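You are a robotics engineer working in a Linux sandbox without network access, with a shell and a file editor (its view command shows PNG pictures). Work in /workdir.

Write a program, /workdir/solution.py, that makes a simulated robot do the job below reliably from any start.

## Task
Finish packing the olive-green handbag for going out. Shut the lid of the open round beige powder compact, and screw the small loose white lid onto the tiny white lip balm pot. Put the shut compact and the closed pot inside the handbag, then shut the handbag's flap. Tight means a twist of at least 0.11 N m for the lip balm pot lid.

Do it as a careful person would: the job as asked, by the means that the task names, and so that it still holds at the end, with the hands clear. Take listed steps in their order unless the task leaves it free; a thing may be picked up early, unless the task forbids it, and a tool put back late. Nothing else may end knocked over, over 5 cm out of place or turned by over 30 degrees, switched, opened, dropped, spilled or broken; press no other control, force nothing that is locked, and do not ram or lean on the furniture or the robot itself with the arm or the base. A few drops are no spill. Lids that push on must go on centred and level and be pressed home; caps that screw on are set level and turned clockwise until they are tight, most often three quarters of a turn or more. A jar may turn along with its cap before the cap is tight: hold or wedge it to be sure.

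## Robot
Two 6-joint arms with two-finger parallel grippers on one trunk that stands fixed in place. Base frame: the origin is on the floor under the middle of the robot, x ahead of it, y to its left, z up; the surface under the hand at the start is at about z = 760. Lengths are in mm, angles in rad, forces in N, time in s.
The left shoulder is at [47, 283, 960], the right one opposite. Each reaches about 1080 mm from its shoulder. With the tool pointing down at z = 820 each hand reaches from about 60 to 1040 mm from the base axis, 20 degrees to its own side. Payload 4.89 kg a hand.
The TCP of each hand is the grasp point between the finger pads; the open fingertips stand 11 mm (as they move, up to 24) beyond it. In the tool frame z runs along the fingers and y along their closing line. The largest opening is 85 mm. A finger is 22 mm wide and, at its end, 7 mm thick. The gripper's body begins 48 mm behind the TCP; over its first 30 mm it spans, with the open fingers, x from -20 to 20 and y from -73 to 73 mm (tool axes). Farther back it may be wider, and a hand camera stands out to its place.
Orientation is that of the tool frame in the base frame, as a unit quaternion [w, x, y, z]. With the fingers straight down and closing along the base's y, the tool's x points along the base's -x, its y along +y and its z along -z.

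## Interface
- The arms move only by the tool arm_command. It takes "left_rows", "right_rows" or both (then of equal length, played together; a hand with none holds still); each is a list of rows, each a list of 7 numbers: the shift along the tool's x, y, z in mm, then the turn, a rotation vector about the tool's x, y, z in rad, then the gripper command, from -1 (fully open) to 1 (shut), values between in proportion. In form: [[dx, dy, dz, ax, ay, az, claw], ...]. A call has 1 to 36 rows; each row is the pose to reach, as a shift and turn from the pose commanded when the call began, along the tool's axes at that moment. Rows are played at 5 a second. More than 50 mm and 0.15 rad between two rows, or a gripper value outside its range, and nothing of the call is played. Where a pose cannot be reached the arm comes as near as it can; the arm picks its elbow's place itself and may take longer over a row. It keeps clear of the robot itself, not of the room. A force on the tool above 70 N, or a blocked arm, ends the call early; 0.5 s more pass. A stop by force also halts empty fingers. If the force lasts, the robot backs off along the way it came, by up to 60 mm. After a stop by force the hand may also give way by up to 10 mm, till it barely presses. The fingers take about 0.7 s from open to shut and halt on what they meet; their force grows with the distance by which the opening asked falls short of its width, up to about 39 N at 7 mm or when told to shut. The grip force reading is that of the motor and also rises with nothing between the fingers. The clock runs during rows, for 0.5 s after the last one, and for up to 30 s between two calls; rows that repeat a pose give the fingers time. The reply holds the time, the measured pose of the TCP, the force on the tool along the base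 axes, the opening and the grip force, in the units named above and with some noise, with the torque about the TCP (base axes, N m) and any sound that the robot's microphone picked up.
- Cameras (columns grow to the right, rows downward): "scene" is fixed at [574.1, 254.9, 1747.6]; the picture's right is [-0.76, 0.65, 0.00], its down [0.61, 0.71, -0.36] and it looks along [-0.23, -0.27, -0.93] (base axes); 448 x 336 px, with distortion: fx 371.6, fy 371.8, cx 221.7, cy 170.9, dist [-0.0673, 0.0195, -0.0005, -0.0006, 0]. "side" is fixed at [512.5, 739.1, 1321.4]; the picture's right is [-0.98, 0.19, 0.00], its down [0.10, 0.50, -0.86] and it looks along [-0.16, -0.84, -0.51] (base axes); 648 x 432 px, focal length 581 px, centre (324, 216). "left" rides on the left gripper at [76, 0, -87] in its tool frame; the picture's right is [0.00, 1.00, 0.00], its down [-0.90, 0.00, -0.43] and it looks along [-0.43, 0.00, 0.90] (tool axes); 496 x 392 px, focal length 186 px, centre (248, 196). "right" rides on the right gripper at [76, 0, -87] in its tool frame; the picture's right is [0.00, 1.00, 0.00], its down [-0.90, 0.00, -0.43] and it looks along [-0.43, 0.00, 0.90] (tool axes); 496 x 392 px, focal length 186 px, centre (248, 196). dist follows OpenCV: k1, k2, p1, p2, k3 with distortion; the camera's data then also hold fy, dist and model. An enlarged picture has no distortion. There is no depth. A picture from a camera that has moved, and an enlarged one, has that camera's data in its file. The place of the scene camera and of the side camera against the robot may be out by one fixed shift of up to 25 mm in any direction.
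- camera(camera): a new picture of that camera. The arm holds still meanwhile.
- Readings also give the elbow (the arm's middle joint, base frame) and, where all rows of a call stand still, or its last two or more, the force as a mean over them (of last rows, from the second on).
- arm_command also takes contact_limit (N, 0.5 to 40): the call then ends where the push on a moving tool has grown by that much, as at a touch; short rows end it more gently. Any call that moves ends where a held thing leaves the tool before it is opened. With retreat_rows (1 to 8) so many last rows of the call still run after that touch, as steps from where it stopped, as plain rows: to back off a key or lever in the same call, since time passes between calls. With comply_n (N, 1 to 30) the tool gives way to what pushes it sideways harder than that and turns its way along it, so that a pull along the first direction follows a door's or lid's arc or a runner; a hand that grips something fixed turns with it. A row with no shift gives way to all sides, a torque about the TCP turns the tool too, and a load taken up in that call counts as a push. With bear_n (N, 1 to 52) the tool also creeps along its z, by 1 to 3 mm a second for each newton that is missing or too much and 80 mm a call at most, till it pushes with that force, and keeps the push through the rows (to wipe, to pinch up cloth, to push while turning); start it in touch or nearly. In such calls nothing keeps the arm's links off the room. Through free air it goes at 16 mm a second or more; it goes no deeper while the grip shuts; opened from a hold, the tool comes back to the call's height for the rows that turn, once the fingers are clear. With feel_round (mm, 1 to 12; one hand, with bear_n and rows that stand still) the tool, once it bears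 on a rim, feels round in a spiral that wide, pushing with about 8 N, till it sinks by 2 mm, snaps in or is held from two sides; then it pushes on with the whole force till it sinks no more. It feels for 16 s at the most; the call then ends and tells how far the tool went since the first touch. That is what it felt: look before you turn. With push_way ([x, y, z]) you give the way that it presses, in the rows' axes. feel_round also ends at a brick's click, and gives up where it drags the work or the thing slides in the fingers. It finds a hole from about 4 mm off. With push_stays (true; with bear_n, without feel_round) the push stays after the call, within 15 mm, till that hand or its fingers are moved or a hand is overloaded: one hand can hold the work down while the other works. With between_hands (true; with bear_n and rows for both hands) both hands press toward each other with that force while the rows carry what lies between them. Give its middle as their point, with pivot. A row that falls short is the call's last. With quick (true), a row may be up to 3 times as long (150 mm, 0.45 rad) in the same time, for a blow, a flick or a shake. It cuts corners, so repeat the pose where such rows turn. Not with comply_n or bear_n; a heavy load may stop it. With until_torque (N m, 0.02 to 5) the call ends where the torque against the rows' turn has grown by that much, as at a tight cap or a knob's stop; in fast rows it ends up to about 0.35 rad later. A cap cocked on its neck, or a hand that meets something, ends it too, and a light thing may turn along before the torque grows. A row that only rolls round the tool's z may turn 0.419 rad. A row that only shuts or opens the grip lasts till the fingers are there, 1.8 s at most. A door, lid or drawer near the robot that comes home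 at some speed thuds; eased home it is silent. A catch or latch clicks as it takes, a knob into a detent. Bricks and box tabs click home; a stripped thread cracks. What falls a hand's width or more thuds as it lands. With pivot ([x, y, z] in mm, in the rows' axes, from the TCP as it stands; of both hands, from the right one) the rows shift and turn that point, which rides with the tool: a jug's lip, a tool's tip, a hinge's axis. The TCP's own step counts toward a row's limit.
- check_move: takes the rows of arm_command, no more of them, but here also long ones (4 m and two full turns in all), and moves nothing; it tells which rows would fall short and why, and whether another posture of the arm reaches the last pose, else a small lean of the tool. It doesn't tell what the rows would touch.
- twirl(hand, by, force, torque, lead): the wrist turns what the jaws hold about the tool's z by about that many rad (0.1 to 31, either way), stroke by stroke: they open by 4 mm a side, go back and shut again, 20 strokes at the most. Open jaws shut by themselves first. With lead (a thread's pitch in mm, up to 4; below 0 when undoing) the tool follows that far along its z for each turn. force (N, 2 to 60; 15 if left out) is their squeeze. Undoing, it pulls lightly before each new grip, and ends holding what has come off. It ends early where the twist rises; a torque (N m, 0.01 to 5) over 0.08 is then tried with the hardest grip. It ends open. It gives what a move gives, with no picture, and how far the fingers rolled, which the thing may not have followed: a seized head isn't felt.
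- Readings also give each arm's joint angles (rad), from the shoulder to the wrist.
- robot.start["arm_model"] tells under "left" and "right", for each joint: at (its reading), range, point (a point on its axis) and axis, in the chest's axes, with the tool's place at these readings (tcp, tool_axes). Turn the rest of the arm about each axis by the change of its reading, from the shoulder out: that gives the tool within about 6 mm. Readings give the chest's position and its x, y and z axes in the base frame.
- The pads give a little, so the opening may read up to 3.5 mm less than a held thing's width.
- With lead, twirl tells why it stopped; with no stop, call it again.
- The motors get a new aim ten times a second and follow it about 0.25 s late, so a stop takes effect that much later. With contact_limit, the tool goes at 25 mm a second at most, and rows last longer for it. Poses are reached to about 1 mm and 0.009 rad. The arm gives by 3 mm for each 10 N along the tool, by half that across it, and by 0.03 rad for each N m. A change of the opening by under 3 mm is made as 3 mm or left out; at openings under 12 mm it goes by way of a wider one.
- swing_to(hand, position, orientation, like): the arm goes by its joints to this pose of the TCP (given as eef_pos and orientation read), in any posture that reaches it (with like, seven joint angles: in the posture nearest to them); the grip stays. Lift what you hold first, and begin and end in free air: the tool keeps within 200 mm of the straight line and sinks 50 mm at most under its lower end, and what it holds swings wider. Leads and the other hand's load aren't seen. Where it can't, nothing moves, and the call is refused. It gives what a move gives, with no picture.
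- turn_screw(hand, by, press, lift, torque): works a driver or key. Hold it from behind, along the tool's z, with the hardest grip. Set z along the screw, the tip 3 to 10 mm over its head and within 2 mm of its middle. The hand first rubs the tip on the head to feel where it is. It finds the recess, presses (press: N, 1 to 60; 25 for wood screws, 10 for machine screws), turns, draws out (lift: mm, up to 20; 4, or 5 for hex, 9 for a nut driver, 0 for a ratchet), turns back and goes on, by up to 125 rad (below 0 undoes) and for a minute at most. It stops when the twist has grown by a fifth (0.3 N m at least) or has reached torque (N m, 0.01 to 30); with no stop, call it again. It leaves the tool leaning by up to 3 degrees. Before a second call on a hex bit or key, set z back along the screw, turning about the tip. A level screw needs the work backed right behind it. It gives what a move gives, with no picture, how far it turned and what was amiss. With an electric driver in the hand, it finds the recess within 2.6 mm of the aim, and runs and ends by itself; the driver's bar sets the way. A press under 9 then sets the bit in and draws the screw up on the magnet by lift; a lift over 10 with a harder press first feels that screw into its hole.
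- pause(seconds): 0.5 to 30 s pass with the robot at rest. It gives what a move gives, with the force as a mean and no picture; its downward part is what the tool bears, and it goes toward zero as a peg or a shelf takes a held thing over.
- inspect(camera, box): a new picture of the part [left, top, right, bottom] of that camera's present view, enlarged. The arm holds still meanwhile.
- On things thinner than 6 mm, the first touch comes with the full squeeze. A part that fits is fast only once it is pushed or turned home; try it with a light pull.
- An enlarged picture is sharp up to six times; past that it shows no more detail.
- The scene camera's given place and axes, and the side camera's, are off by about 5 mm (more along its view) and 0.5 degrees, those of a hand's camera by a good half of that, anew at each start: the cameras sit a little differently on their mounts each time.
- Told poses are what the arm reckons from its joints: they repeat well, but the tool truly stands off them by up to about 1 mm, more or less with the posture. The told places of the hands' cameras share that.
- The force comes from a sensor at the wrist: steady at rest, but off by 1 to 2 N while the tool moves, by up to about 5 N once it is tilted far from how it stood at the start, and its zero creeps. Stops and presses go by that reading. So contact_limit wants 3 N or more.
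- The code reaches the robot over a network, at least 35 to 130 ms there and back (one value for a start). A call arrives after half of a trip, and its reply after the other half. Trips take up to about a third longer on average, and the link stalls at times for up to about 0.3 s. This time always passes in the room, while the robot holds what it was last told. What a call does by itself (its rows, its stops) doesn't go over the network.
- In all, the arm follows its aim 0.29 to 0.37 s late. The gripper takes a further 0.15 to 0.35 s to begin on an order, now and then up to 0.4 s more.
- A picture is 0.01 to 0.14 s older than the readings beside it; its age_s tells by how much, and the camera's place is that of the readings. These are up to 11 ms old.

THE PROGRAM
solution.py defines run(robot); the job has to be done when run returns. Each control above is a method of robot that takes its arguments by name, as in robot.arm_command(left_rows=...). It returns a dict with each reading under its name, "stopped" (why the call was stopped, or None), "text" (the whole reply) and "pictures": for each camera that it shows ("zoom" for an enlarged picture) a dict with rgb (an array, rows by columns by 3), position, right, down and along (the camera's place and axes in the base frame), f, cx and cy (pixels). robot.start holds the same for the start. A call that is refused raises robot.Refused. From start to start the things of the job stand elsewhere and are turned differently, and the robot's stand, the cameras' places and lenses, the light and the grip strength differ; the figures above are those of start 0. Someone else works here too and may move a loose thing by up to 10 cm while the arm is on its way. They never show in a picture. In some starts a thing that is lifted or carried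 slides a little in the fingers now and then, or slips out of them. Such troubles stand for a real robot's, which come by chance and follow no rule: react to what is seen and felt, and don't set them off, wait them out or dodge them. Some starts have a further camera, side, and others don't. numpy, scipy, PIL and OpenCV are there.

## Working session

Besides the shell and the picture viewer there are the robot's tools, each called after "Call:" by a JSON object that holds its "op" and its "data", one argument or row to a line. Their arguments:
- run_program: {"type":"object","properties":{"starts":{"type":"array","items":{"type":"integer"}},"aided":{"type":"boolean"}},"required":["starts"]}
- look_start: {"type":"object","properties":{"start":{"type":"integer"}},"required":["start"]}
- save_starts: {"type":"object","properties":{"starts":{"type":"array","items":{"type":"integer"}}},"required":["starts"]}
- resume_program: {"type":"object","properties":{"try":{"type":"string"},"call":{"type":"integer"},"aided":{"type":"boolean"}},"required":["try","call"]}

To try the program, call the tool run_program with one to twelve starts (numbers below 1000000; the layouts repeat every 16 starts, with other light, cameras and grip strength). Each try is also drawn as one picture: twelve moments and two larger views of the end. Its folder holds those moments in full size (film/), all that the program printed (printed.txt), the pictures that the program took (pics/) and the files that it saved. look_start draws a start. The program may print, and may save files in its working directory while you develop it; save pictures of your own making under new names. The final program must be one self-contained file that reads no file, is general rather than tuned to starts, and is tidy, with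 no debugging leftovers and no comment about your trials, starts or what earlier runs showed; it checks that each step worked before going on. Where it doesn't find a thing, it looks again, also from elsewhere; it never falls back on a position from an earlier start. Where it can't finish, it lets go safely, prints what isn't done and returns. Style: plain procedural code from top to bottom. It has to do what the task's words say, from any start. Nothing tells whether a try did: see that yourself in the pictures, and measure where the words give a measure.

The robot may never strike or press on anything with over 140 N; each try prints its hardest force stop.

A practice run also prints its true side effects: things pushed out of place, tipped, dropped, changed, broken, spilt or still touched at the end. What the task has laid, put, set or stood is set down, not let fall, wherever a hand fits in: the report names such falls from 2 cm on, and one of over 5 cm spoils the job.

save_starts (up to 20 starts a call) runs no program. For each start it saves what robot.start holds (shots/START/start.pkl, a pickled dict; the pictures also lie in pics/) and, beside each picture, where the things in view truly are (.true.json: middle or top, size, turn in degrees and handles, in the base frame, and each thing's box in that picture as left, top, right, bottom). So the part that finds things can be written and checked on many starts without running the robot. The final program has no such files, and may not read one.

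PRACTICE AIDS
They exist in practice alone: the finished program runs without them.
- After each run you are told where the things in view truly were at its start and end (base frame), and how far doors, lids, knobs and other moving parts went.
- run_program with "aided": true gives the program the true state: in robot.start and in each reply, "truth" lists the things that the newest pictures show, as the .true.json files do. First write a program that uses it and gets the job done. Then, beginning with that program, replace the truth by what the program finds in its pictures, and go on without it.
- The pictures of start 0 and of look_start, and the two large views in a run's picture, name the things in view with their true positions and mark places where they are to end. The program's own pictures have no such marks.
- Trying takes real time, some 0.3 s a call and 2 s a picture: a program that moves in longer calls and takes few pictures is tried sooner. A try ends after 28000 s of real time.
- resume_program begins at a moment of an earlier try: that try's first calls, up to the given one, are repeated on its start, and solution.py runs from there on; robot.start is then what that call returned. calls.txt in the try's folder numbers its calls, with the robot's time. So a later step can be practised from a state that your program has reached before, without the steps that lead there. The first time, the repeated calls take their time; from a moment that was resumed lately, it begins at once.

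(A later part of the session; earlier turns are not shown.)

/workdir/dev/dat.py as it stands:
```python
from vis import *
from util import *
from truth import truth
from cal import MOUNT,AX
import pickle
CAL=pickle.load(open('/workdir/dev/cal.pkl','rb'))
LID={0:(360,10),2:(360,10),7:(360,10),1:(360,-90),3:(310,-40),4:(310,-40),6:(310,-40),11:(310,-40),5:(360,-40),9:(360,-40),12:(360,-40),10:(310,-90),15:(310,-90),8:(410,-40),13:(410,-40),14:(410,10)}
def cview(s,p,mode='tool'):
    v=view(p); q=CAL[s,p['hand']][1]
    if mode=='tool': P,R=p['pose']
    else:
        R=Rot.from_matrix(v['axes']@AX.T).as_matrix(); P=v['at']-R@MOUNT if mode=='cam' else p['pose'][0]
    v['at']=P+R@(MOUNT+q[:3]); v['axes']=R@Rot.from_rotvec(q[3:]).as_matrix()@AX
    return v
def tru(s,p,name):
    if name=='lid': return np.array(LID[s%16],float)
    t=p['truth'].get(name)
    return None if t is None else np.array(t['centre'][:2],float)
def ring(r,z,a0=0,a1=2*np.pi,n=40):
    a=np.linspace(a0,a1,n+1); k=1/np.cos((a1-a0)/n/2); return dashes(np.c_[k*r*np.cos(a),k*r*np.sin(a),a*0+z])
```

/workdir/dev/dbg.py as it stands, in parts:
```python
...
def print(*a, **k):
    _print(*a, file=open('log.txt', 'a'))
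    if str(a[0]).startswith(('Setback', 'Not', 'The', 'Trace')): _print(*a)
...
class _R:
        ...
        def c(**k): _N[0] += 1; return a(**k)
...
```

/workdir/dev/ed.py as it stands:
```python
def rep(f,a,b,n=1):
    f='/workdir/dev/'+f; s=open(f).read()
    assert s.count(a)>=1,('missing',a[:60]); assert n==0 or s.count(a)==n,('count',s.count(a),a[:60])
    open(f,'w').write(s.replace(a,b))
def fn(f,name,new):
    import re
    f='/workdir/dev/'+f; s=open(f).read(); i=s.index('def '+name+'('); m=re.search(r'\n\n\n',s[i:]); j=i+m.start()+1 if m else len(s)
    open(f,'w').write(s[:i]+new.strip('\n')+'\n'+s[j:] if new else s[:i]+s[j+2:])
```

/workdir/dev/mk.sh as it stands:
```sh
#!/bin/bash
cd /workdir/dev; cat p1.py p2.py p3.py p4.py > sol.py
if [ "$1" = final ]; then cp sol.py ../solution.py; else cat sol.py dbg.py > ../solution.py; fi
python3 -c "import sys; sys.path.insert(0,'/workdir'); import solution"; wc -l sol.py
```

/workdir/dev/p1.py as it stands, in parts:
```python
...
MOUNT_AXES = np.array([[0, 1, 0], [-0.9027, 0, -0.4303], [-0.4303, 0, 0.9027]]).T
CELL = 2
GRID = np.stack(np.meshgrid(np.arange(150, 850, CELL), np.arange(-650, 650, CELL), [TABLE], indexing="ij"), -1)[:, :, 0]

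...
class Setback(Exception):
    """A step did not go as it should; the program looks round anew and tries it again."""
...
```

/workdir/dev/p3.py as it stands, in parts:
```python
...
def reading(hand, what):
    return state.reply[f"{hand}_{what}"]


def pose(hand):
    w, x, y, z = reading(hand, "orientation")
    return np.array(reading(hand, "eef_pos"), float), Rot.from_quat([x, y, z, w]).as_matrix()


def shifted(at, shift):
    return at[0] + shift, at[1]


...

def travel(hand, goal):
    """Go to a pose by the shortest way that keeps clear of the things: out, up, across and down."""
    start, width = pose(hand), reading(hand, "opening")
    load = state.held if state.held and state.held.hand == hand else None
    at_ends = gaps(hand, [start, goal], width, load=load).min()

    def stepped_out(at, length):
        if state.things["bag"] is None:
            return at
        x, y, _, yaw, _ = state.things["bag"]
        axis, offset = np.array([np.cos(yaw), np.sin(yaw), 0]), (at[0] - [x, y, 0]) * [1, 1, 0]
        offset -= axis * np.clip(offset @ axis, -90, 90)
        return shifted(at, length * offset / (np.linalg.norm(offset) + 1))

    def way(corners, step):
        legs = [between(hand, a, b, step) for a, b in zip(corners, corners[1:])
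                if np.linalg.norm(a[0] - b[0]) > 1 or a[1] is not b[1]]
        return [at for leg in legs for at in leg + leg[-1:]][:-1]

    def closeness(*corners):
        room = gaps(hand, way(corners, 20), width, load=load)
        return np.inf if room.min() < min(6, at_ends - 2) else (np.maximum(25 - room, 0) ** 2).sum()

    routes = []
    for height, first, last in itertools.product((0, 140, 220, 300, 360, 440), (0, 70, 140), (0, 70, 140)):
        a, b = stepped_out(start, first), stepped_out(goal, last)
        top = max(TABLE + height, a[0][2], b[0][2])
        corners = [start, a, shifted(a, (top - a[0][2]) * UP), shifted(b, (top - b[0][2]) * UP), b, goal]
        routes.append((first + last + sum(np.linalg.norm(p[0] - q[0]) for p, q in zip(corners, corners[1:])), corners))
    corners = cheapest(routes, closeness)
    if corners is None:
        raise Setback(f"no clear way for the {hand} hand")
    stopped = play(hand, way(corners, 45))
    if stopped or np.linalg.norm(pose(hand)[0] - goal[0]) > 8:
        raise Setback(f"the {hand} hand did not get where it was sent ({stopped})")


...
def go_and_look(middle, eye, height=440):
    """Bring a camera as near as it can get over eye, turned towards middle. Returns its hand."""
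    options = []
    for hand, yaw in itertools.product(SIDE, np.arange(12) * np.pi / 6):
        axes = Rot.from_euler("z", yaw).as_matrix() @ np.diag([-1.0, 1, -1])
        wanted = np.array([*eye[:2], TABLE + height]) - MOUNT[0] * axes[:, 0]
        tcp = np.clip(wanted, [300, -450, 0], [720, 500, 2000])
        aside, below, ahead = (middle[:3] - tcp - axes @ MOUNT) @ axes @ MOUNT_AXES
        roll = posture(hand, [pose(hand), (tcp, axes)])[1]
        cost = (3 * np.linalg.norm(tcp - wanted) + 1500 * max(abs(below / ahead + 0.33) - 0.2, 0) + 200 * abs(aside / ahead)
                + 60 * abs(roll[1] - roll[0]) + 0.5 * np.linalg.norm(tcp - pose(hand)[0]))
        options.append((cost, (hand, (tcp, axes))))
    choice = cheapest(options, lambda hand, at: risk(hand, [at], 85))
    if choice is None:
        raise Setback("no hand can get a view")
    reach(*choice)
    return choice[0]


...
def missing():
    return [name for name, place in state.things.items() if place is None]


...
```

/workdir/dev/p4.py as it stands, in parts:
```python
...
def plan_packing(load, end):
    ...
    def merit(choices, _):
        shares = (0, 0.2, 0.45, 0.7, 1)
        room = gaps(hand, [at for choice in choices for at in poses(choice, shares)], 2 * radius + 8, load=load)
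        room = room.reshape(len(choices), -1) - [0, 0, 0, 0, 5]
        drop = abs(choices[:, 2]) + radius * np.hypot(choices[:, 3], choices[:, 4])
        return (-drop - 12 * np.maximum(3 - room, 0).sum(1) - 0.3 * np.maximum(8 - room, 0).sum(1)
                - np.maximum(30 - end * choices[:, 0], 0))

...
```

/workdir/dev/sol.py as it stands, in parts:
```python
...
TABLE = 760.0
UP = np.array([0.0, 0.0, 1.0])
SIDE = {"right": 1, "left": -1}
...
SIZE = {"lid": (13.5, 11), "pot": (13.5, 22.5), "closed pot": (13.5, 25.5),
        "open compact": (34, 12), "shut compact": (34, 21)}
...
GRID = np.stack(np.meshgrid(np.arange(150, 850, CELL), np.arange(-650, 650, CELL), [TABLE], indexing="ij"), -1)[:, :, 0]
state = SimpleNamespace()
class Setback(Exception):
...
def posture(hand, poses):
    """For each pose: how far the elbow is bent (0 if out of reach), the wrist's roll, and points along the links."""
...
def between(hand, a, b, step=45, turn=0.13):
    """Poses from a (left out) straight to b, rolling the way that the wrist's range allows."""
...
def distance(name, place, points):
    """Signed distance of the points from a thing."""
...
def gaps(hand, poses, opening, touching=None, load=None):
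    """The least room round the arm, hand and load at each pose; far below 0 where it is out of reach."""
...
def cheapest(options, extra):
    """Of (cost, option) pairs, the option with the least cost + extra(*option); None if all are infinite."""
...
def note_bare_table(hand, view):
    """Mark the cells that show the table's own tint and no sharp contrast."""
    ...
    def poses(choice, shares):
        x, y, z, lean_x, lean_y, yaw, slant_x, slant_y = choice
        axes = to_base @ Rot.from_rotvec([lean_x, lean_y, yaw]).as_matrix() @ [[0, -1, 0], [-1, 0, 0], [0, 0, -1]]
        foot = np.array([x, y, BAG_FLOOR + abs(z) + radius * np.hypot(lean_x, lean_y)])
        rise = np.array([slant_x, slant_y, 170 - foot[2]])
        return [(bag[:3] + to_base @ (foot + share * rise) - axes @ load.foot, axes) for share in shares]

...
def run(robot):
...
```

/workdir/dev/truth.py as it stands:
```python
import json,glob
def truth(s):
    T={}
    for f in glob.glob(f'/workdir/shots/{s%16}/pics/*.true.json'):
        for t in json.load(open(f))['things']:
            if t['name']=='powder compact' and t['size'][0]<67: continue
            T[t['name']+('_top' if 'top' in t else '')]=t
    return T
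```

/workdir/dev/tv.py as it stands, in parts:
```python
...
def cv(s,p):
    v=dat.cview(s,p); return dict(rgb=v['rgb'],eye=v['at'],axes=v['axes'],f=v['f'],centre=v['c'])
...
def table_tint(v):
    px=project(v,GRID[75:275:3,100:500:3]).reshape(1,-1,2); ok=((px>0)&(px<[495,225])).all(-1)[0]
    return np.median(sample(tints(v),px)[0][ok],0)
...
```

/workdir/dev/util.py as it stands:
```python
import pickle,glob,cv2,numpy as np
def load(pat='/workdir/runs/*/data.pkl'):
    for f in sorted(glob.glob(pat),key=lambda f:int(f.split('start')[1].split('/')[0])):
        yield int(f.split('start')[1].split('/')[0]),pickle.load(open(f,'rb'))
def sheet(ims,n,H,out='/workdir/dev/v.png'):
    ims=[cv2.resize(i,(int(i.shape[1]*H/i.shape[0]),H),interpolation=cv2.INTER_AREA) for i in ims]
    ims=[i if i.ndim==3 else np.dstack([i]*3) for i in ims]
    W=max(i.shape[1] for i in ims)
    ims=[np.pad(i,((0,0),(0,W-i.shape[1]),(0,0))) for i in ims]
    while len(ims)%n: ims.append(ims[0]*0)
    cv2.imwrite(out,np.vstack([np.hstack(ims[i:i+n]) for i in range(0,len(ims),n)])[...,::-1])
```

Call:
{"op": "run_program", "data": {
  "starts": [0]
}}

```text
start 0: the program ran to its end; ended at 62 s after 87 calls; force stops 0; side effects: none; picture: runs/015_start0/film.png
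truly, at the start (base frame, mm): beige compact lid middle [436.0, -206.0, 804.0], turned to 100.1 degrees (shut 0.0, open 120.0); lip balm pot middle [312.0, -124.0, 771.0], turned 81.0 degrees; olive handbag top [573.0, 171.0, 766.0], turned -162.0 degrees; powder compact middle [407.0, -174.0, 766.0], turned -138.0 degrees; olive handbag flap middle [605.0, 74.0, 951.0], turned to 150.0 degrees (shut 0.0, open 150.0); olive handbag middle [573.0, 171.0, 830.0], turned -162.0 degrees
truly, at the end (base frame, mm): beige compact lid middle [436.0, -206.0, 804.0], turned to 100.1 degrees (shut 0.0, open 120.0); lip balm pot middle [312.0, -124.0, 771.0], turned 81.0 degrees; olive handbag top [573.0, 171.0, 766.0], turned -162.0 degrees; powder compact middle [407.0, -174.0, 766.0], turned -138.0 degrees; olive handbag flap middle [605.0, 74.0, 951.0], turned to 150.0 degrees (shut 0.0, open 150.0)
truly, parts that move: beige compact lid turns from 0 (shut) to 120 (open) degrees: 100.1 at the start, 100.1 to 100.1 on the way, 100.1 at the end; olive handbag flap turns from 0 (shut) to 150 (open) degrees: 150 at the start, 150 to 150 on the way, 150 at the end
Setback: no clear way for the left hand
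Setback: no clear way for the left hand
Setback: no clear way for the left hand
Setback: no clear way for the left hand
Setback: no clear way for the left hand
Setback: no clear way for the left hand
Not done: shutting the compact, screwing the lid on, tightening the lid, packing the compact, packing the pot, shutting the flap
```

```bash
cd /workdir; cut -c1-220 $(ls -d runs/*/ | tail -1)log.txt | head -120
```

```text
   fit_mount ((view view)) -> (0.87 [ 1.3 -1.2  2.5 -0.   0.   0. ]) 0.4s
   fit_mount ((view view)) -> (0.86 [ 2.2  0.7 -0.5  0.   0.   0. ]) 0.5s
===== choose_packer {'bag': 'None', 'open compact': 'None', 'pot': 'None', 'lid': 'None'}
#7 t5 r 13  ([ 340.4 -620.1 1229.5] R(yaw-58 tilt0)) F [0.4, -0.5, 0.4] Mz 0.01 o 85.2  
#8 t7 l 4  ([ 536.1  170.1 1200.3] R(yaw0 tilt0)) F [-0.2, -0.9, 0.0] Mz 0.01 o 85.2  
   fit_bag (view [0. 0.]) -> (0.60 [571.7 171.4 760.  198.3 150. ]) 0.3s
     fit bag [571.7 171.4 760.  198.3 150. ] (0.63 [571.3 171.5 760.  198.4 150. ])
   find_bag (left) -> True 0.4s
#11 t10 l 9  ([ 473.  -104.7 1199.9] R(yaw60 tilt0)) F [-0.4, 0.2, -0.1] Mz 0.01 o 85.2  
     rec open compact ((0.70 [ 406.  -175.4  760.     0.     0. ]))
   fit_compact_lid (view [ 406.  -175.4  760.     0.     0. ]) -> (0.48 [ 406.  -175.4  760.   222.    99.9]) 0.1s
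   look_closely (left open compact [ 406.1 -175.7  760.     0.     0. ] 6) -> [ 406.  -175.4  760.   222.    99.9] 0.3s
     rec pot ((0.45 [ 311.  -125.6  760.     0.     0. ]))
   look_closely (left pot [ 311. -126.  760.    0.    0.] 6) -> [ 311.  -125.6  760.     0.     0. ] 0.1s
     rec lid ((0.79 [358.6   8.4 760.    0.    0. ]))
   look_closely (left lid [358.6   8.5 760.    0.    0. ] 6) -> [358.6   8.4 760.    0.    0. ] 0.1s
   plan_packing (load[ 0.  0. 23.] 1) -> (-35.25 right 1 ([515.3 154.8 951.5] R(yaw-79 tilt20)) ([541.9 163.3 821.2] R(yaw-79 tilt20))) 0.9s
   plan_packing (load[ 0.  0. 23.] -1) -> (-44.52 right -1 ([595.8 183.9 952.7] R(yaw-74 tilt9)) ([601.9 181.5 830.8] R(yaw-74 tilt9))) 0.9s
   plan_packing (load[ 0.  0. 23.] 1) -> (-11.40 left 1 ([553.8 161.6 953. ] R(yaw-71 tilt1)) ([537.8 164.6 797.8] R(yaw-71 tilt1))) 0.9s
   plan_packing (load[ 0.  0. 23.] -1) -> (-11.39 left -1 ([588.4 174.  953. ] R(yaw-71 tilt0)) ([602.  185.6 797.9] R(yaw-71 tilt0))) 0.9s
===== shut_compact {'bag': '[571.3 171.5 760.  198.4 150. ]', 'open compact': '[ 406.  -175.4  760.   222.    99.9]', 'pot': '[ 311.  -125.6  760.     0.     0. ]', 'lid': '[358.6   8.4 760.    0.    0. ]'}
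#21 t18 l 3  ([ 473.  -104.6 1199.8] R(yaw59 tilt0)) F [-0.4, 0.0, 0.0] Mz 0.01 o 0.0  
Setback: no clear way for the left hand
#22 t21 l 8  ([ 530.3  248.5 1201.2] R(yaw89 tilt0)) F [-0.4, -0.9, -0.7] Mz 0.01 o 0.0  
   fit_bag (view [0. 0.]) -> (0.55 [572.7 170.4 760.  198.3 150. ]) 0.3s
     fit bag [572.7 170.4 760.  198.3 150. ] (0.62 [572.1 170.4 760.  198.4 150. ])
   find_bag (left) -> True 0.4s
#25 t25 l 10  ([ 474.6 -104.6 1200.8] R(yaw60 tilt0)) F [-0.3, 0.2, -0.4] Mz 0.02 o 0.0  
     rec open compact ((0.67 [ 405.5 -175.   760.     0.     0. ]))
   fit_compact_lid (view [ 405.5 -175.   760.     0.     0. ]) -> (0.47 [ 405.5 -175.   760.   222.1   99.9]) 0.2s
   look_closely (left open compact [ 405.7 -175.2  760.     0.     0. ] 6) -> [ 405.5 -175.   760.   222.1   99.9] 0.3s
     rec pot ((0.47 [ 310.6 -125.   760.     0.     0. ]))
   look_closely (left pot [ 310.8 -125.6  760.     0.     0. ] 6) -> [ 310.6 -125.   760.     0.     0. ] 0.2s
     rec lid ((0.79 [358.5   8.9 760.    0.    0. ]))
   look_closely (left lid [358.3   8.9 760.    0.    0. ] 6) -> [358.5   8.9 760.    0.    0. ] 0.1s
Setback: no clear way for the left hand
#35 t29 l 8  ([ 531.3  246.1 1200.7] R(yaw90 tilt0)) F [0.4, -0.7, -0.3] Mz 0.01 o 0.0  
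   fit_bag (view [0. 0.]) -> (0.56 [572.9 170.4 760.  198.2 150. ]) 0.2s
     fit bag [572.9 170.4 760.  198.2 150. ] (0.62 [572.4 170.1 760.  198.4 150. ])
   find_bag (left) -> True 0.3s
#38 t32 l 8  ([ 473.3 -104.7 1200.3] R(yaw60 tilt0)) F [-0.4, -0.8, -0.4] Mz 0.01 o 0.0  
     rec open compact ((0.68 [ 405.9 -174.8  760.     0.     0. ]))
   fit_compact_lid (view [ 405.9 -174.8  760.     0.     0. ]) -> (0.47 [ 405.9 -174.8  760.   222.1   99.9]) 0.1s
   look_closely (left open compact [ 406.3 -174.8  760.     0.     0. ] 6) -> [ 405.9 -174.8  760.   222.1   99.9] 0.2s
     rec pot ((0.46 [ 310.9 -124.9  760.     0.     0. ]))
   look_closely (left pot [ 311.4 -125.2  760.     0.     0. ] 6) -> [ 310.9 -124.9  760.     0.     0. ] 0.1s
     rec lid ((0.80 [358.6   9.1 760.    0.    0. ]))
   look_closely (left lid [358.6   9.1 760.    0.    0. ] 6) -> [358.6   9.1 760.    0.    0. ] 0.1s
Setback: no clear way for the left hand
#48 t37 l 8  ([ 532.6  246.9 1200.7] R(yaw89 tilt0)) F [-0.2, 0.0, -0.5] Mz 0.01 o 0.0  
   fit_bag (view [0. 0.]) -> (0.54 [573.1 170.  760.  198.4 150. ]) 0.2s
     fit bag [573.1 170.  760.  198.4 150. ] (0.61 [572.6 169.7 760.  198.3 150. ])
   find_bag (left) -> True 0.3s
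#51 t40 l 8  ([ 473.3 -104.8 1198.8] R(yaw60 tilt0)) F [0.1, -0.7, -0.8] Mz 0.02 o 0.0  
     rec open compact ((0.70 [ 406.5 -175.7  760.     0.     0. ]))
   fit_compact_lid (view [ 406.5 -175.7  760.     0.     0. ]) -> (0.47 [ 406.5 -175.7  760.   222.    99.8]) 0.1s
   look_closely (left open compact [ 406.9 -175.7  760.     0.     0. ] 6) -> [ 406.5 -175.7  760.   222.    99.8] 0.2s
     rec pot ((0.46 [ 311.6 -125.8  760.     0.     0. ]))
   look_closely (left pot [ 312.1 -126.3  760.     0.     0. ] 6) -> [ 311.6 -125.8  760.     0.     0. ] 0.1s
     rec lid ((0.78 [359.4   8.2 760.    0.    0. ]))
   look_closely (left lid [359.3   8.2 760.    0.    0. ] 6) -> [359.4   8.2 760.    0.    0. ] 0.1s
Setback: no clear way for the left hand
#61 t45 l 10  ([ 532.5  245.8 1199.7] R(yaw89 tilt0)) F [0.3, -0.1, -0.8] Mz 0.0 o 0.0  
   fit_bag (view [0. 0.]) -> (0.57 [572.5 170.3 760.  198.3 150. ]) 0.2s
     fit bag [572.5 170.3 760.  198.3 150. ] (0.63 [572.  170.2 760.  198.3 150. ])
   find_bag (left) -> True 0.3s
#64 t48 l 8  ([ 474.9 -104.7 1199.9] R(yaw60 tilt0)) F [-0.7, -0.3, -0.5] Mz 0.0 o 0.0  
     rec open compact ((0.70 [ 405.1 -174.6  760.     0.     0. ]))
   fit_compact_lid (view [ 405.1 -174.6  760.     0.     0. ]) -> (0.47 [ 405.1 -174.6  760.   222.   100. ]) 0.1s
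   look_closely (left open compact [ 405.5 -174.8  760.     0.     0. ] 6) -> [ 405.1 -174.6  760.   222.   100. ] 0.2s
     rec pot ((0.47 [ 310.2 -124.7  760.     0.     0. ]))
   look_closely (left pot [ 310.6 -124.9  760.     0.     0. ] 6) -> [ 310.2 -124.7  760.     0.     0. ] 0.1s
     rec lid ((0.79 [358.    9.4 760.    0.    0. ]))
   look_closely (left lid [358.    9.5 760.    0.    0. ] 6) -> [358.    9.4 760.    0.    0. ] 0.1s
Setback: no clear way for the left hand
#74 t52 l 8  ([ 533.4  246.4 1199.4] R(yaw89 tilt0)) F [0.4, -0.1, -0.4] Mz 0.01 o 0.0  
   fit_bag (view [0. 0.]) -> (0.55 [572.3 169.4 760.  198.4 150. ]) 0.3s
     fit bag [572.3 169.4 760.  198.4 150. ] (0.62 [572.1 169.6 760.  198.5 150. ])
   find_bag (left) -> True 0.4s
#77 t56 l 8  ([ 472.3 -104.6 1199.8] R(yaw60 tilt0)) F [-0.3, -0.2, -0.6] Mz 0.0 o 0.0  
     rec open compact ((0.70 [ 405.8 -174.8  760.     0.     0. ]))
   fit_compact_lid (view [ 405.8 -174.8  760.     0.     0. ]) -> (0.47 [ 405.8 -174.8  760.   222.1  100. ]) 0.1s
   look_closely (left open compact [ 406.  -174.9  760.     0.     0. ] 6) -> [ 405.8 -174.8  760.   222.1  100. ] 0.2s
     rec pot ((0.45 [ 310.9 -125.   760.     0.     0. ]))
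   look_closely (left pot [ 311.  -125.3  760.     0.     0. ] 6) -> [ 310.9 -125.   760.     0.     0. ] 0.1s
     rec lid ((0.79 [358.5   9.1 760.    0.    0. ]))
   look_closely (left lid [358.4   9.1 760.    0.    0. ] 6) -> [358.5   9.1 760.    0.    0. ] 0.1s
Setback: no clear way for the left hand
#87 t62 l 19  ([ 342.5  620.3 1228.4] R(yaw58 tilt0)) F [-0.8, 0.1, -0.7] Mz 0.01 o 0.0  
Not done: shutting the compact, screwing the lid on, tightening the lid, packing the compact, packing the pot, shutting the flap
```

```bash
cd /workdir/dev; python3 - <<'E'
from ed import *
rep('p3.py','''        top = max(TABLE + height, a[0][2], b[0][2])
        corners = [start, a, shifted(a, (top - a[0][2]) * UP), shifted(b, (top - b[0][2]) * UP), b, goal]
''','''        corners = [start, a, *(shifted(at, max(TABLE + height - at[0][2], 0) * UP) for at in (a, b)), b, goal]
''')
E
cat > mock.py <<'E'
# offline kinematic mock with perfect perception: python3 mock.py 0-15 | r0-20
import sys,numpy as np,time,collections
import sol as S
from truth import truth
LID={0:(360,10),2:(360,10),7:(360,10),1:(360,-90),3:(310,-40),4:(310,-40),6:(310,-40),11:(310,-40),5:(360,-40),9:(360,-40),12:(360,-40),10:(310,-90),15:(310,-90),8:(410,-40),13:(410,-40),14:(410,10)}
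st=S.state; LOG=[]; T=[0]
def layout(s):
    t=truth(s); b=t['olive handbag_top']; c=t.get('powder compact'); p=t.get('lip balm pot')
    if c is None or p is None:
        import pickle,glob
        D=pickle.load(open(glob.glob(f'../runs/01[23]_start{s+16}/data.pkl')[0],'rb'))['full']['truth']; c=D['powder compact']; p=D['lip balm pot']
    return {'bag':np.array([*b['top'][:2],760,np.radians(b['yaw']),S.FLAP_OPEN]),'open compact':np.array([*c['centre'][:2],760,np.radians(c['yaw']),1.745]),'pot':np.array([*p['centre'][:2],760,0,0.]),'lid':np.array([*LID[s],760,0,0.])}
def rand(seed):
    g=np.random.default_rng(seed); W={'bag':np.array([g.uniform(360,670),g.uniform(50,335),760,g.uniform(-3.14,3.14),S.FLAP_OPEN])}
    for n,lo,hi in(('open compact',(310,-420),(600,40)),('pot',(295,-330),(650,100)),('lid',(310,-100),(410,20))):
        for _ in range(1000):
            p=np.array([*g.uniform(lo,hi),760,g.uniform(-3,3)*(n[0]=='o'),1.745*(n[0]=='o')])
            if all(min(S.distance(k,q,p[:3]+[0,0,z]) for z in(5,40))>(60 if n[0]=='o' else 30) for k,q in W.items()) and S.distance('bag',W['bag'],p[:3])>0 and not(abs((p-W['bag'])[:2]@[np.cos(W['bag'][3]),np.sin(W['bag'][3])])<118 and abs((p-W['bag'])[:2]@[-np.sin(W['bag'][3]),np.cos(W['bag'][3])])<48): break
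        W[n]=p
    return W
P={}
S.pose=lambda h:(P[h][0].copy(),P[h][1].copy())
def play(hand,poses,opening=None,**o):
    way=[P[hand]]+list(poses)
    for a,b in zip(way,way[1:]):
        rv=S.Rot.from_matrix(a[1].T@b[1]).as_rotvec()
        if np.linalg.norm(a[0]-b[0])>49 or np.linalg.norm(rv)>(.41 if np.hypot(*rv[:2])<1e-6 else .148): LOG.append('ROWLONG')
    if S.posture(hand,poses)[0].min()<.25: LOG.append('UNREACH')
    T[0]+=len(poses)*.2+1
    P[hand]=poses[-1]
    if opening is not None: st.reply[hand+'_opening']=opening
    if st.held: st.reply[hand+'_opening']=2*S.SIZE[st.held.name][0]
    st.reply['heard']='click'
    if 'bear_n' in o:
        p=P[hand][0].copy()
        p[2]=(804 if len(poses)<15 else 801.2) if st.held else 805 if 'open compact' in st.things else 808.5 if p[2]<850 else 930
        P[hand]=(p,P[hand][1])
    if o.get('until_torque',1)<.22: return 'torque'
S.play=play
S.calibrate=lambda h:None
S.look_closely=lambda h,n,m,r=12:np.array(m)
S.look_at_load=lambda:None
S.picture_of=lambda *a:None
S.fit=lambda v,n,g,*a:(1,np.array(g))
S.find_bag=lambda h:st.things.__setitem__('bag',W['bag']) or True
S.search=lambda h,m:st.things.update({k:W[k] for k in S.missing() if k in W})
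S.flap_is_shut=lambda *a:True
_pick=S.pick
def pick(n,h,R,*a): LOG.append('%s:%s%d'%(n,h[0],round(np.degrees(np.arccos(min(1,-R[2,2])))))); return _pick(n,h,R,*a)
S.pick=pick
_lg=S.let_go
def lg(h,o):
    f=P[h][0]+P[h][1]@st.held.foot; LOG[-1]+='>(%d,%d,%d)'%(f[0],f[1],f[2]-760); _lg(h,o)
S.let_go=lg
S.print=lambda *a:LOG.append(str(a[0]).upper()) if not a[0].startswith('The') else None
a=sys.argv[1]; lo,hi=map(int,a.lstrip('r').split('-'))
for s in range(lo,hi+1):
    W=rand(s) if a[0]=='r' else layout(s); LOG.clear(); T[0]=0; t=time.time()
    for h in S.SIDE: P[h]=(np.array([500,-200.*S.SIDE[h],1200]),np.diag([-1.,1,-1]))
    S.run(S.SimpleNamespace(start={'left_opening':85,'right_opening':85},Refused=ZeroDivisionError))
    if len(sys.argv)<3 or any(l.isupper() for l in LOG): print(s,st.packer,'t%d cpu%d'%(T[0],time.time()-t),' '.join(k+('x%d'%n)*(n>1) for k,n in collections.Counter(LOG).items()),flush=True)
E
./mk.sh; export OMP_NUM_THREADS=1 OPENBLAS_NUM_THREADS=1; (python3 mock.py 0-7 > m1.txt 2>&1 & python3 mock.py 8-15 > m2.txt 2>&1; wait); cat m1.txt m2.txt
```

```text
1011 sol.py
0 left t254 cpu8 pot:l10 SETBACK: THE FINGERS DID NOT GET THE POT SETBACK: NOT TO BE SEEN: SHUT COMPACTx5 NOT DONE: SCREWING THE LID ON, TIGHTENING THE LID, PACKING THE COMPACT, PACKING THE POT, SHUTTING THE FLAP
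1 left t204 cpu8 pot:l10 SETBACK: THE FINGERS DID NOT GET THE POT SETBACK: NOT TO BE SEEN: SHUT COMPACTx5 NOT DONE: SCREWING THE LID ON, TIGHTENING THE LID, PACKING THE COMPACT, PACKING THE POT, SHUTTING THE FLAP
2 left t272 cpu8 pot:l10 SETBACK: THE FINGERS DID NOT GET THE POT SETBACK: NOT TO BE SEEN: SHUT COMPACTx5 NOT DONE: SCREWING THE LID ON, TIGHTENING THE LID, PACKING THE COMPACT, PACKING THE POT, SHUTTING THE FLAP
3 right t248 cpu8 pot:r10 SETBACK: THE FINGERS DID NOT GET THE POT SETBACK: NOT TO BE SEEN: SHUT COMPACTx5 NOT DONE: SCREWING THE LID ON, TIGHTENING THE LID, PACKING THE COMPACT, PACKING THE POT, SHUTTING THE FLAP
4 right t289 cpu8 pot:r10 SETBACK: THE FINGERS DID NOT GET THE POT SETBACK: NOT TO BE SEEN: SHUT COMPACTx5 NOT DONE: SCREWING THE LID ON, TIGHTENING THE LID, PACKING THE COMPACT, PACKING THE POT, SHUTTING THE FLAP
5 left t272 cpu8 pot:l10 SETBACK: THE FINGERS DID NOT GET THE POT SETBACK: NOT TO BE SEEN: SHUT COMPACTx5 NOT DONE: SCREWING THE LID ON, TIGHTENING THE LID, PACKING THE COMPACT, PACKING THE POT, SHUTTING THE FLAP
6 right t350 cpu8 pot:r10 SETBACK: THE FINGERS DID NOT GET THE POT SETBACK: NOT TO BE SEEN: SHUT COMPACTx5 NOT DONE: SCREWING THE LID ON, TIGHTENING THE LID, PACKING THE COMPACT, PACKING THE POT, SHUTTING THE FLAP
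7 right t229 cpu8 pot:r10 SETBACK: THE FINGERS DID NOT GET THE POT SETBACK: NOT TO BE SEEN: SHUT COMPACTx5 NOT DONE: SCREWING THE LID ON, TIGHTENING THE LID, PACKING THE COMPACT, PACKING THE POT, SHUTTING THE FLAP
8 left t311 cpu8 pot:l20 SETBACK: THE FINGERS DID NOT GET THE POT SETBACK: NOT TO BE SEEN: SHUT COMPACTx5 NOT DONE: SCREWING THE LID ON, TIGHTENING THE LID, PACKING THE COMPACT, PACKING THE POT, SHUTTING THE FLAP
9 right t295 cpu8 pot:r10 SETBACK: THE FINGERS DID NOT GET THE POT SETBACK: NOT TO BE SEEN: SHUT COMPACTx5 NOT DONE: SCREWING THE LID ON, TIGHTENING THE LID, PACKING THE COMPACT, PACKING THE POT, SHUTTING THE FLAP
10 right t231 cpu7 pot:r10 SETBACK: THE FINGERS DID NOT GET THE POT SETBACK: NOT TO BE SEEN: SHUT COMPACTx5 NOT DONE: SCREWING THE LID ON, TIGHTENING THE LID, PACKING THE COMPACT, PACKING THE POT, SHUTTING THE FLAP
11 right t166 cpu15 open compact:r10x6 SETBACK: THE FINGERS DID NOT GET THE OPEN COMPACTx6 NOT DONE: SHUTTING THE COMPACT, SCREWING THE LID ON, TIGHTENING THE LID, PACKING THE COMPACT, PACKING THE POT, SHUTTING THE FLAP
12 right t332 cpu9 pot:r10 SETBACK: THE FINGERS DID NOT GET THE POT SETBACK: NOT TO BE SEEN: SHUT COMPACTx5 NOT DONE: SCREWING THE LID ON, TIGHTENING THE LID, PACKING THE COMPACT, PACKING THE POT, SHUTTING THE FLAP
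13 left t272 cpu8 pot:l10 SETBACK: THE FINGERS DID NOT GET THE POT SETBACK: NOT TO BE SEEN: SHUT COMPACTx5 NOT DONE: SCREWING THE LID ON, TIGHTENING THE LID, PACKING THE COMPACT, PACKING THE POT, SHUTTING THE FLAP
14 left t172 cpu9 open compact:r30x6 SETBACK: THE FINGERS DID NOT GET THE OPEN COMPACTx6 NOT DONE: SHUTTING THE COMPACT, SCREWING THE LID ON, TIGHTENING THE LID, PACKING THE COMPACT, PACKING THE POT, SHUTTING THE FLAP
15 left t117 cpu12 open compact:l30x6 SETBACK: THE FINGERS DID NOT GET THE OPEN COMPACTx6 NOT DONE: SHUTTING THE COMPACT, SCREWING THE LID ON, TIGHTENING THE LID, PACKING THE COMPACT, PACKING THE POT, SHUTTING THE FLAP
```

```bash
cd /workdir/dev; python3 - <<'E'
from ed import *
rep('mock.py',"S.calibrate=lambda h:None","S.calibrate=lambda h:st.bare[55:,:].fill(1)")
rep('mock.py',"return _pick(n,h,R,*a)","GR[:]=[2*S.SIZE[n][0]]; _pick(n,h,R,*a)")
rep('mock.py',"P={}","P={};GR=[]")
rep('mock.py',"    if st.held: st.reply","    if opening==0 and GR: st.reply[hand+'_opening']=GR.pop()\n    if st.held: st.reply")
rep('mock.py',"_pick=S.pick","_sv=S.survey\ndef sv(): W.update({k:v for k,v in st.things.items() if v is not None}); _sv()\nS.survey=sv\n_pick=S.pick")
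E
cat > mm.sh <<'E'
cd /workdir/dev; export OMP_NUM_THREADS=1 OPENBLAS_NUM_THREADS=1; (python3 mock.py ${1:-0-7} $3 > m1.txt 2>&1 & python3 mock.py ${2:-8-15} $3 > m2.txt 2>&1; wait); cat m1.txt m2.txt | sed 's/NOT DONE: \([^,]*\),.*/NOT DONE: \1/'
E
sh mm.sh
cat > t.py <<'E'
import sol as S
from tv import *
ims=[]
for s,D in load():
    S.state.bare=np.zeros(GRID.shape[:2],np.uint8); S.state.table_tint={'right':table_tint(cv(s,D['full']))}
    for p in D['tiles']: S.note_bare_table('right',cv(s,p))
    ims.append(np.pad(S.state.bare[::-1,::-1]*255,3,constant_values=128))
sheet(ims,4,200)
E
python3 t.py
```

```text
0 left t156 cpu7 lid:l0>(312,-124,14) shut compact:l0>(542,166,14) closed pot:l0>(601,185,6)
1 left t334 cpu13 lid:l30>(350,-310,-3) lid:l0>(350,-224,14) shut compact:l0x6 SETBACK: NO CLEAR WAY FOR THE LEFT HAND>(370,-370,-3)x6 NOT DONE: PACKING THE COMPACT
2 left t209 cpu10 lid:l10>(330,-30,-3) lid:l0>(457,-308,14) shut compact:l10>(390,-130,-3) shut compact:l0>(573,135,23) closed pot:l0>(529,193,11)
3 right t183 cpu9 lid:r0>(366,-104,14) shut compact:r10>(590,-110,-3) shut compact:r0>(438,143,17) closed pot:r0>(438,203,6)
4 right t163 cpu7 lid:r0>(428,-88,14) shut compact:r0>(549,71,18) closed pot:r0>(593,119,6)
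5 left t154 cpu8 lid:l0>(324,-108,14) shut compact:l0>(624,233,14) closed pot:l0>(554,201,6)
6 right t170 cpu10 lid:r0>(528,-270,14) shut compact:r0>(556,116,23) closed pot:r0>(575,189,11)
7 right t167 cpu10 lid:r0>(295,-69,14) shut compact:r0>(404,348,14) closed pot:r0>(347,313,6)
8 left t203 cpu8 lid:r0>(644,-204,14) shut compact:l20>(470,-210,-3) shut compact:l0>(438,84,14) closed pot:l20>(590,-230,-3) closed pot:l0>(426,148,6)
9 right t164 cpu7 lid:r0>(378,-286,14) shut compact:r0>(575,111,14) closed pot:r0>(622,62,6)
10 right t160 cpu8 lid:r0>(423,-124,14) shut compact:r0>(437,65,14) closed pot:r0>(373,24,6)
11 right t191 cpu9 open compact:r10>(410,-90,-3) lid:r0>(313,-242,14) shut compact:r0>(519,127,22) closed pot:r0>(533,190,11)
12 right t311 cpu12 lid:r0>(362,85,14) shut compact:r0x6 SETBACK: NO CLEAR WAY FOR THE RIGHT HAND>(350,-210,-3)x6 NOT DONE: PACKING THE COMPACT
13 left t295 cpu12 lid:l0>(455,-76,14) shut compact:l0x6 SETBACK: NO CLEAR WAY FOR THE LEFT HAND>(490,-290,-3)x6 NOT DONE: PACKING THE COMPACT
14 left t207 cpu11 open compact:r30>(370,-210,-3) lid:l10>(330,-110,-3) lid:l0>(489,-256,14) shut compact:l0>(538,118,16) closed pot:l0>(599,111,6)
15 left t240 cpu15 open compact:l30>(590,-190,-3) pot:l50>(369,-289,-3) lid:r20>(610,-50,-3) lid:l0>(370,-290,14) shut compact:l0>(392,60,15) closed pot:l0>(323,67,6)
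```

View /workdir/dev/v.png

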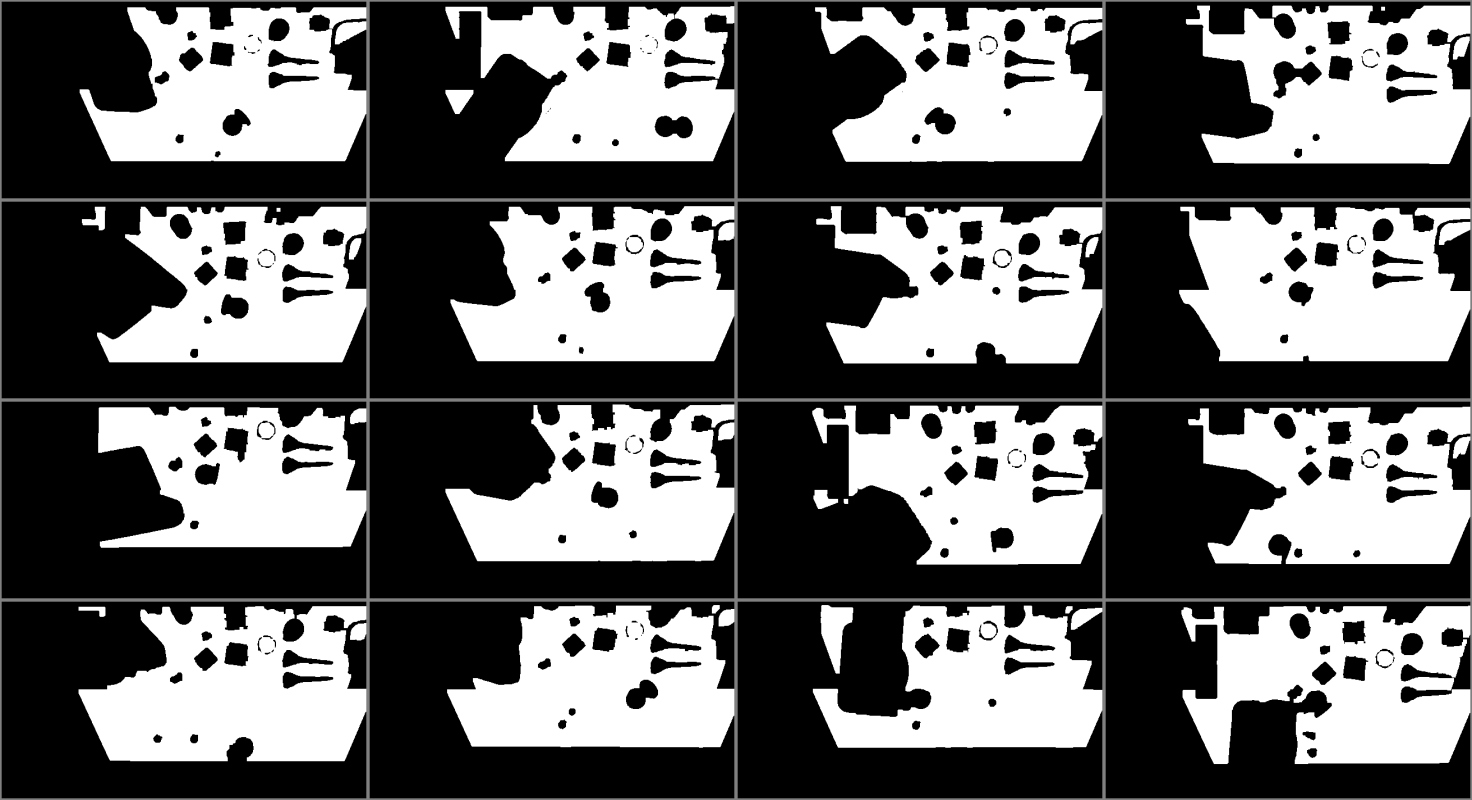

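```bash
cd /workdir/dev; sed -e 's/^a=sys.argv\[1\]/_tr=S.travel\ndef tr(h,g):\n    try: _tr(h,g)\n    except S.Setback:\n        w=[S.shifted(g,z*S.UP) for z in range(0,260,20)]; print(W["bag"],g[0],S.posture(h,[P[h],g])[:2],S.gaps(h,w,68,load=st.held).round(),S.gaps(h,[S.shifted(P[h],z*S.UP) for z in range(0,360,20)],68,load=st.held).round()); sys.exit()\nS.travel=tr\na=sys.argv[1]/' mock.py > t.py; for s in 1 12 13; do python3 t.py $s-$s; done
```

```text
[490.         107.         760.           2.53072742   2.61799388] [449.97196077 131.82442408 952.84694556] (array([0.50414599, 1.93353824]), array([1.8       , 1.80331975])) [25. 42. 57. 53. 48. 49. 51. 61. 74. 90. 90. 90. 90.] [ 81.  85.  87.  88. -99. -99. -99. -99. -99. -99. -99. -99. -99. -99.
 -99. -99. -99. -99.]
[648.         182.         760.           1.69296937   2.61799388] [653.86059901 150.94158733 952.52887285] (array([2.52157636, 0.39141722]), array([-2.6       , -2.67766554])) [ 26. -99. -99. -99. -99. -99. -99. -99. -99. -99. -99. -99. -99.] [90. 90. 90. 90. 90. 90. 90. 90. 90. 90. 90. 90. 90. 90. 90. 90. 90. 90.]
[669.         167.         760.          -3.07177948   2.61799388] [622.26985469 161.10173962 952.84694556] (array([0.85428797, 1.54802858]), array([1.2       , 1.29641207])) [25. 42. 57. 53. 48. 49. 51. 61. 74. 90. 90. 90. 90.] [ 90.  90.  90.  90.  90.  90.  90.  90.  90.  90.  90. -99. -99. -99.
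 -99. -99. -99. -99.]
```

```bash
cd /workdir/dev; python3 - <<'E'
from ed import *
fn('p3.py','travel','''
def travel(hand, goal):
    """Go to a pose by a short way of three straight legs that keeps clear of the things."""
    start, opening = pose(hand), reading(hand, "opening")
    load = state.held if state.held and state.held.hand == hand else None
    least = min(6, gaps(hand, [start, goal], opening, load=load).min() - 2)

    def length(a, b):
        return np.linalg.norm(a[0] - b[0])

    def closeness(a, b):
        room = gaps(hand, between(hand, a, b, 20), opening, load=load)
        return np.inf if room.min() < least else (np.maximum(25 - room, 0) ** 2).sum()

    def exits(end):
        corners = [shifted(end, shift) for shift in DETOURS if not shift[:2].any() or in_workspace(end[0] + shift)]
        return [(1.1 * length(end, corner) + closeness(end, corner), corner) for corner in corners]

    routes = [(first + length(a, b) + last, (a, b)) for (first, a), (last, b) in itertools.product(exits(start), exits(goal))]
    corners = cheapest(routes, closeness)
    if corners is None:
        raise Setback(f"no clear way for the {hand} hand")
    legs = [between(hand, a, b) for a, b in zip([start, *corners], [*corners, goal])]
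    stopped = play(hand, [at for leg in legs for at in leg + leg[-1:] * (len(leg) > 1)])
    if stopped or length(pose(hand), goal) > 8:
        raise Setback(f"the {hand} hand did not get where it was sent ({stopped})")
''')
rep('p3.py','''def travel(hand, goal):''','''def in_workspace(point):
    return np.all((point > WORKSPACE[0]) & (point < WORKSPACE[1]))


def travel(hand, goal):''')
rep('p3.py','np.clip(wanted, [300, -450, 0], [720, 500, 2000])','np.clip(wanted, *WORKSPACE)')
rep('p1.py','CELL = 2\n','''WORKSPACE = np.array([[270, -500, TABLE], [730, 520, TABLE + 500]])
DETOURS = [rise * UP for rise in (0, 50, 110, 180, 270)] + [
    np.array([out * np.cos(a), out * np.sin(a), rise]) for a in np.arange(8) * np.pi / 4 for out in (90, 210) for rise in (0, 110)]
CELL = 2
''')
rep('p4.py','''        room = gaps(hand, [at for choice in choices for at in poses(choice, shares)], 2 * radius + 8, load=load)
        room = room.reshape(len(choices), -1) - [0, 0, 0, 0, 5]
''','''        ways = [at for choice in choices for at in poses(choice, shares)]
        room = gaps(hand, ways, 2 * radius + 8, load=load).reshape(len(choices), -1) - [0, 0, 0, 0, 5]
        stretch = np.maximum(0.7 - posture(hand, ways[4::5])[0], 0)
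''')
rep('p4.py','- np.maximum(30 - end * choices[:, 0], 0))','- np.maximum(30 - end * choices[:, 0], 0) - 30 * stretch)')
E
./mk.sh; sh mm.sh
```

```text
1010 sol.py
0 left t159 cpu9 lid:l0>(312,-124,14) shut compact:l0>(542,166,14) closed pot:l0>(601,185,6)
1 left t194 cpu13 lid:l30>(350,-310,-3) lid:l0>(350,-224,14) shut compact:l0>(520,90,14) closed pot:l0>(462,131,6)
2 left t216 cpu12 lid:l10>(330,-30,-3) lid:l0>(457,-308,14) shut compact:l10>(390,-130,-3) shut compact:l0>(575,133,23) closed pot:l0>(538,188,11)
3 left t197 cpu13 lid:l0>(366,-104,14) shut compact:l30>(670,-90,-3) shut compact:l0>(443,202,17) closed pot:l0>(431,135,6)
4 right t170 cpu10 lid:r0>(428,-88,14) shut compact:r0>(591,117,14) closed pot:r0>(554,68,6)
5 left t158 cpu10 lid:l0>(324,-108,14) shut compact:l0>(558,202,14) closed pot:l0>(626,234,6)
6 right t175 cpu10 lid:r0>(528,-270,14) shut compact:r0>(556,119,23) closed pot:r0>(575,191,10)
7 right t176 cpu10 lid:r0>(295,-69,14) shut compact:r0>(402,348,14) closed pot:r0>(340,308,6)
8 left t213 cpu11 lid:r0>(644,-204,14) shut compact:l20>(470,-210,-3) shut compact:l0>(438,84,14) closed pot:l20>(590,-230,-3) closed pot:l0>(426,148,6)
9 right t173 cpu10 lid:r0>(378,-286,14) shut compact:r0>(575,111,14) closed pot:r0>(622,62,6)
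10 right t168 cpu10 lid:r0>(423,-124,14) shut compact:r0>(437,65,14) closed pot:r0>(373,24,6)
11 right t197 cpu11 open compact:r10>(410,-90,-3) lid:r0>(313,-242,14) shut compact:r0>(519,127,22) closed pot:r0>(533,190,11)
12 left t160 cpu12 lid:l0>(362,85,14) shut compact:l0>(639,216,27) closed pot:l0>(644,148,16)
13 left t168 cpu10 lid:l0>(455,-76,14) shut compact:l0>(637,164,18) closed pot:l0>(708,174,6)
14 left t216 cpu13 open compact:r30>(370,-210,-3) lid:l10>(330,-110,-3) lid:l0>(489,-256,14) shut compact:l0>(535,122,14) closed pot:l0>(598,118,6)
15 left t249 cpu17 open compact:l30>(590,-190,-3) pot:l50>(370,-290,-3) lid:r20>(610,-50,-3) lid:l0>(370,-290,14) shut compact:l0>(322,65,15) closed pot:l0>(400,60,6)
```

Call:
{"op": "run_program", "data": {
  "starts": [0]
}}

```text
start 0: the program ran to its end; ended at 303 s after 145 calls; force stops 0; side effects: none; picture: runs/016_start0/film.png
truly, at the start (base frame, mm): beige compact lid middle [436.0, -206.0, 804.0], turned to 100.1 degrees (shut 0.0, open 120.0); lip balm pot middle [312.0, -124.0, 771.0], turned 81.0 degrees; olive handbag top [573.0, 171.0, 766.0], turned -162.0 degrees; powder compact middle [407.0, -174.0, 766.0], turned -138.0 degrees; olive handbag flap middle [605.0, 74.0, 951.0], turned to 150.0 degrees (shut 0.0, open 150.0); olive handbag middle [573.0, 171.0, 830.0], turned -162.0 degrees
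truly, at the end (base frame, mm): beige compact lid middle [604.0, 182.0, 783.0], turned to -0.0 degrees (shut 0.0, open 120.0); lip balm pot middle [546.0, 166.0, 777.0], turned 37.0 degrees; olive handbag top [573.0, 172.0, 766.0], turned -162.0 degrees; powder compact middle [604.0, 182.0, 772.0], turned -117.0 degrees; olive handbag flap middle [566.0, 192.0, 888.0], turned to -0.0 degrees (shut 0.0, open 150.0)
truly, parts that move: beige compact lid turns from 0 (shut) to 120 (open) degrees: 100.1 at the start, -0 to 100.1 on the way, -0 at the end; olive handbag flap turns from 0 (shut) to 150 (open) degrees: 150 at the start, -0 to 150 on the way, -0 at the end; nude eyeshadow palette lid turns from 0 (shut) to 120 (open) degrees: -0 at the start, -0 to -0 on the way, -0 at the end; pink compact lid turns from 0 (shut) to 120 (open) degrees: -0 at the start, -0 to -0 on the way, -0 at the end; binder clip lever turns from 0 (shut) to 41 (open) degrees: -0 at the start, -0 to -0 on the way, -0 at the end; rose eyeshadow palette lid turns from 0 (shut) to 120 (open) degrees: -0 at the start, -0 to -0 on the way, -0 at the end; kitchen scale tare button slides from 0 (shut) to 2 (open) mm: -0 at the start, -0 to -0 on the way, -0 at the end
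Setback: the bag is not where it was
Setback: the bag is not where it was
The handbag is packed and shut.
```

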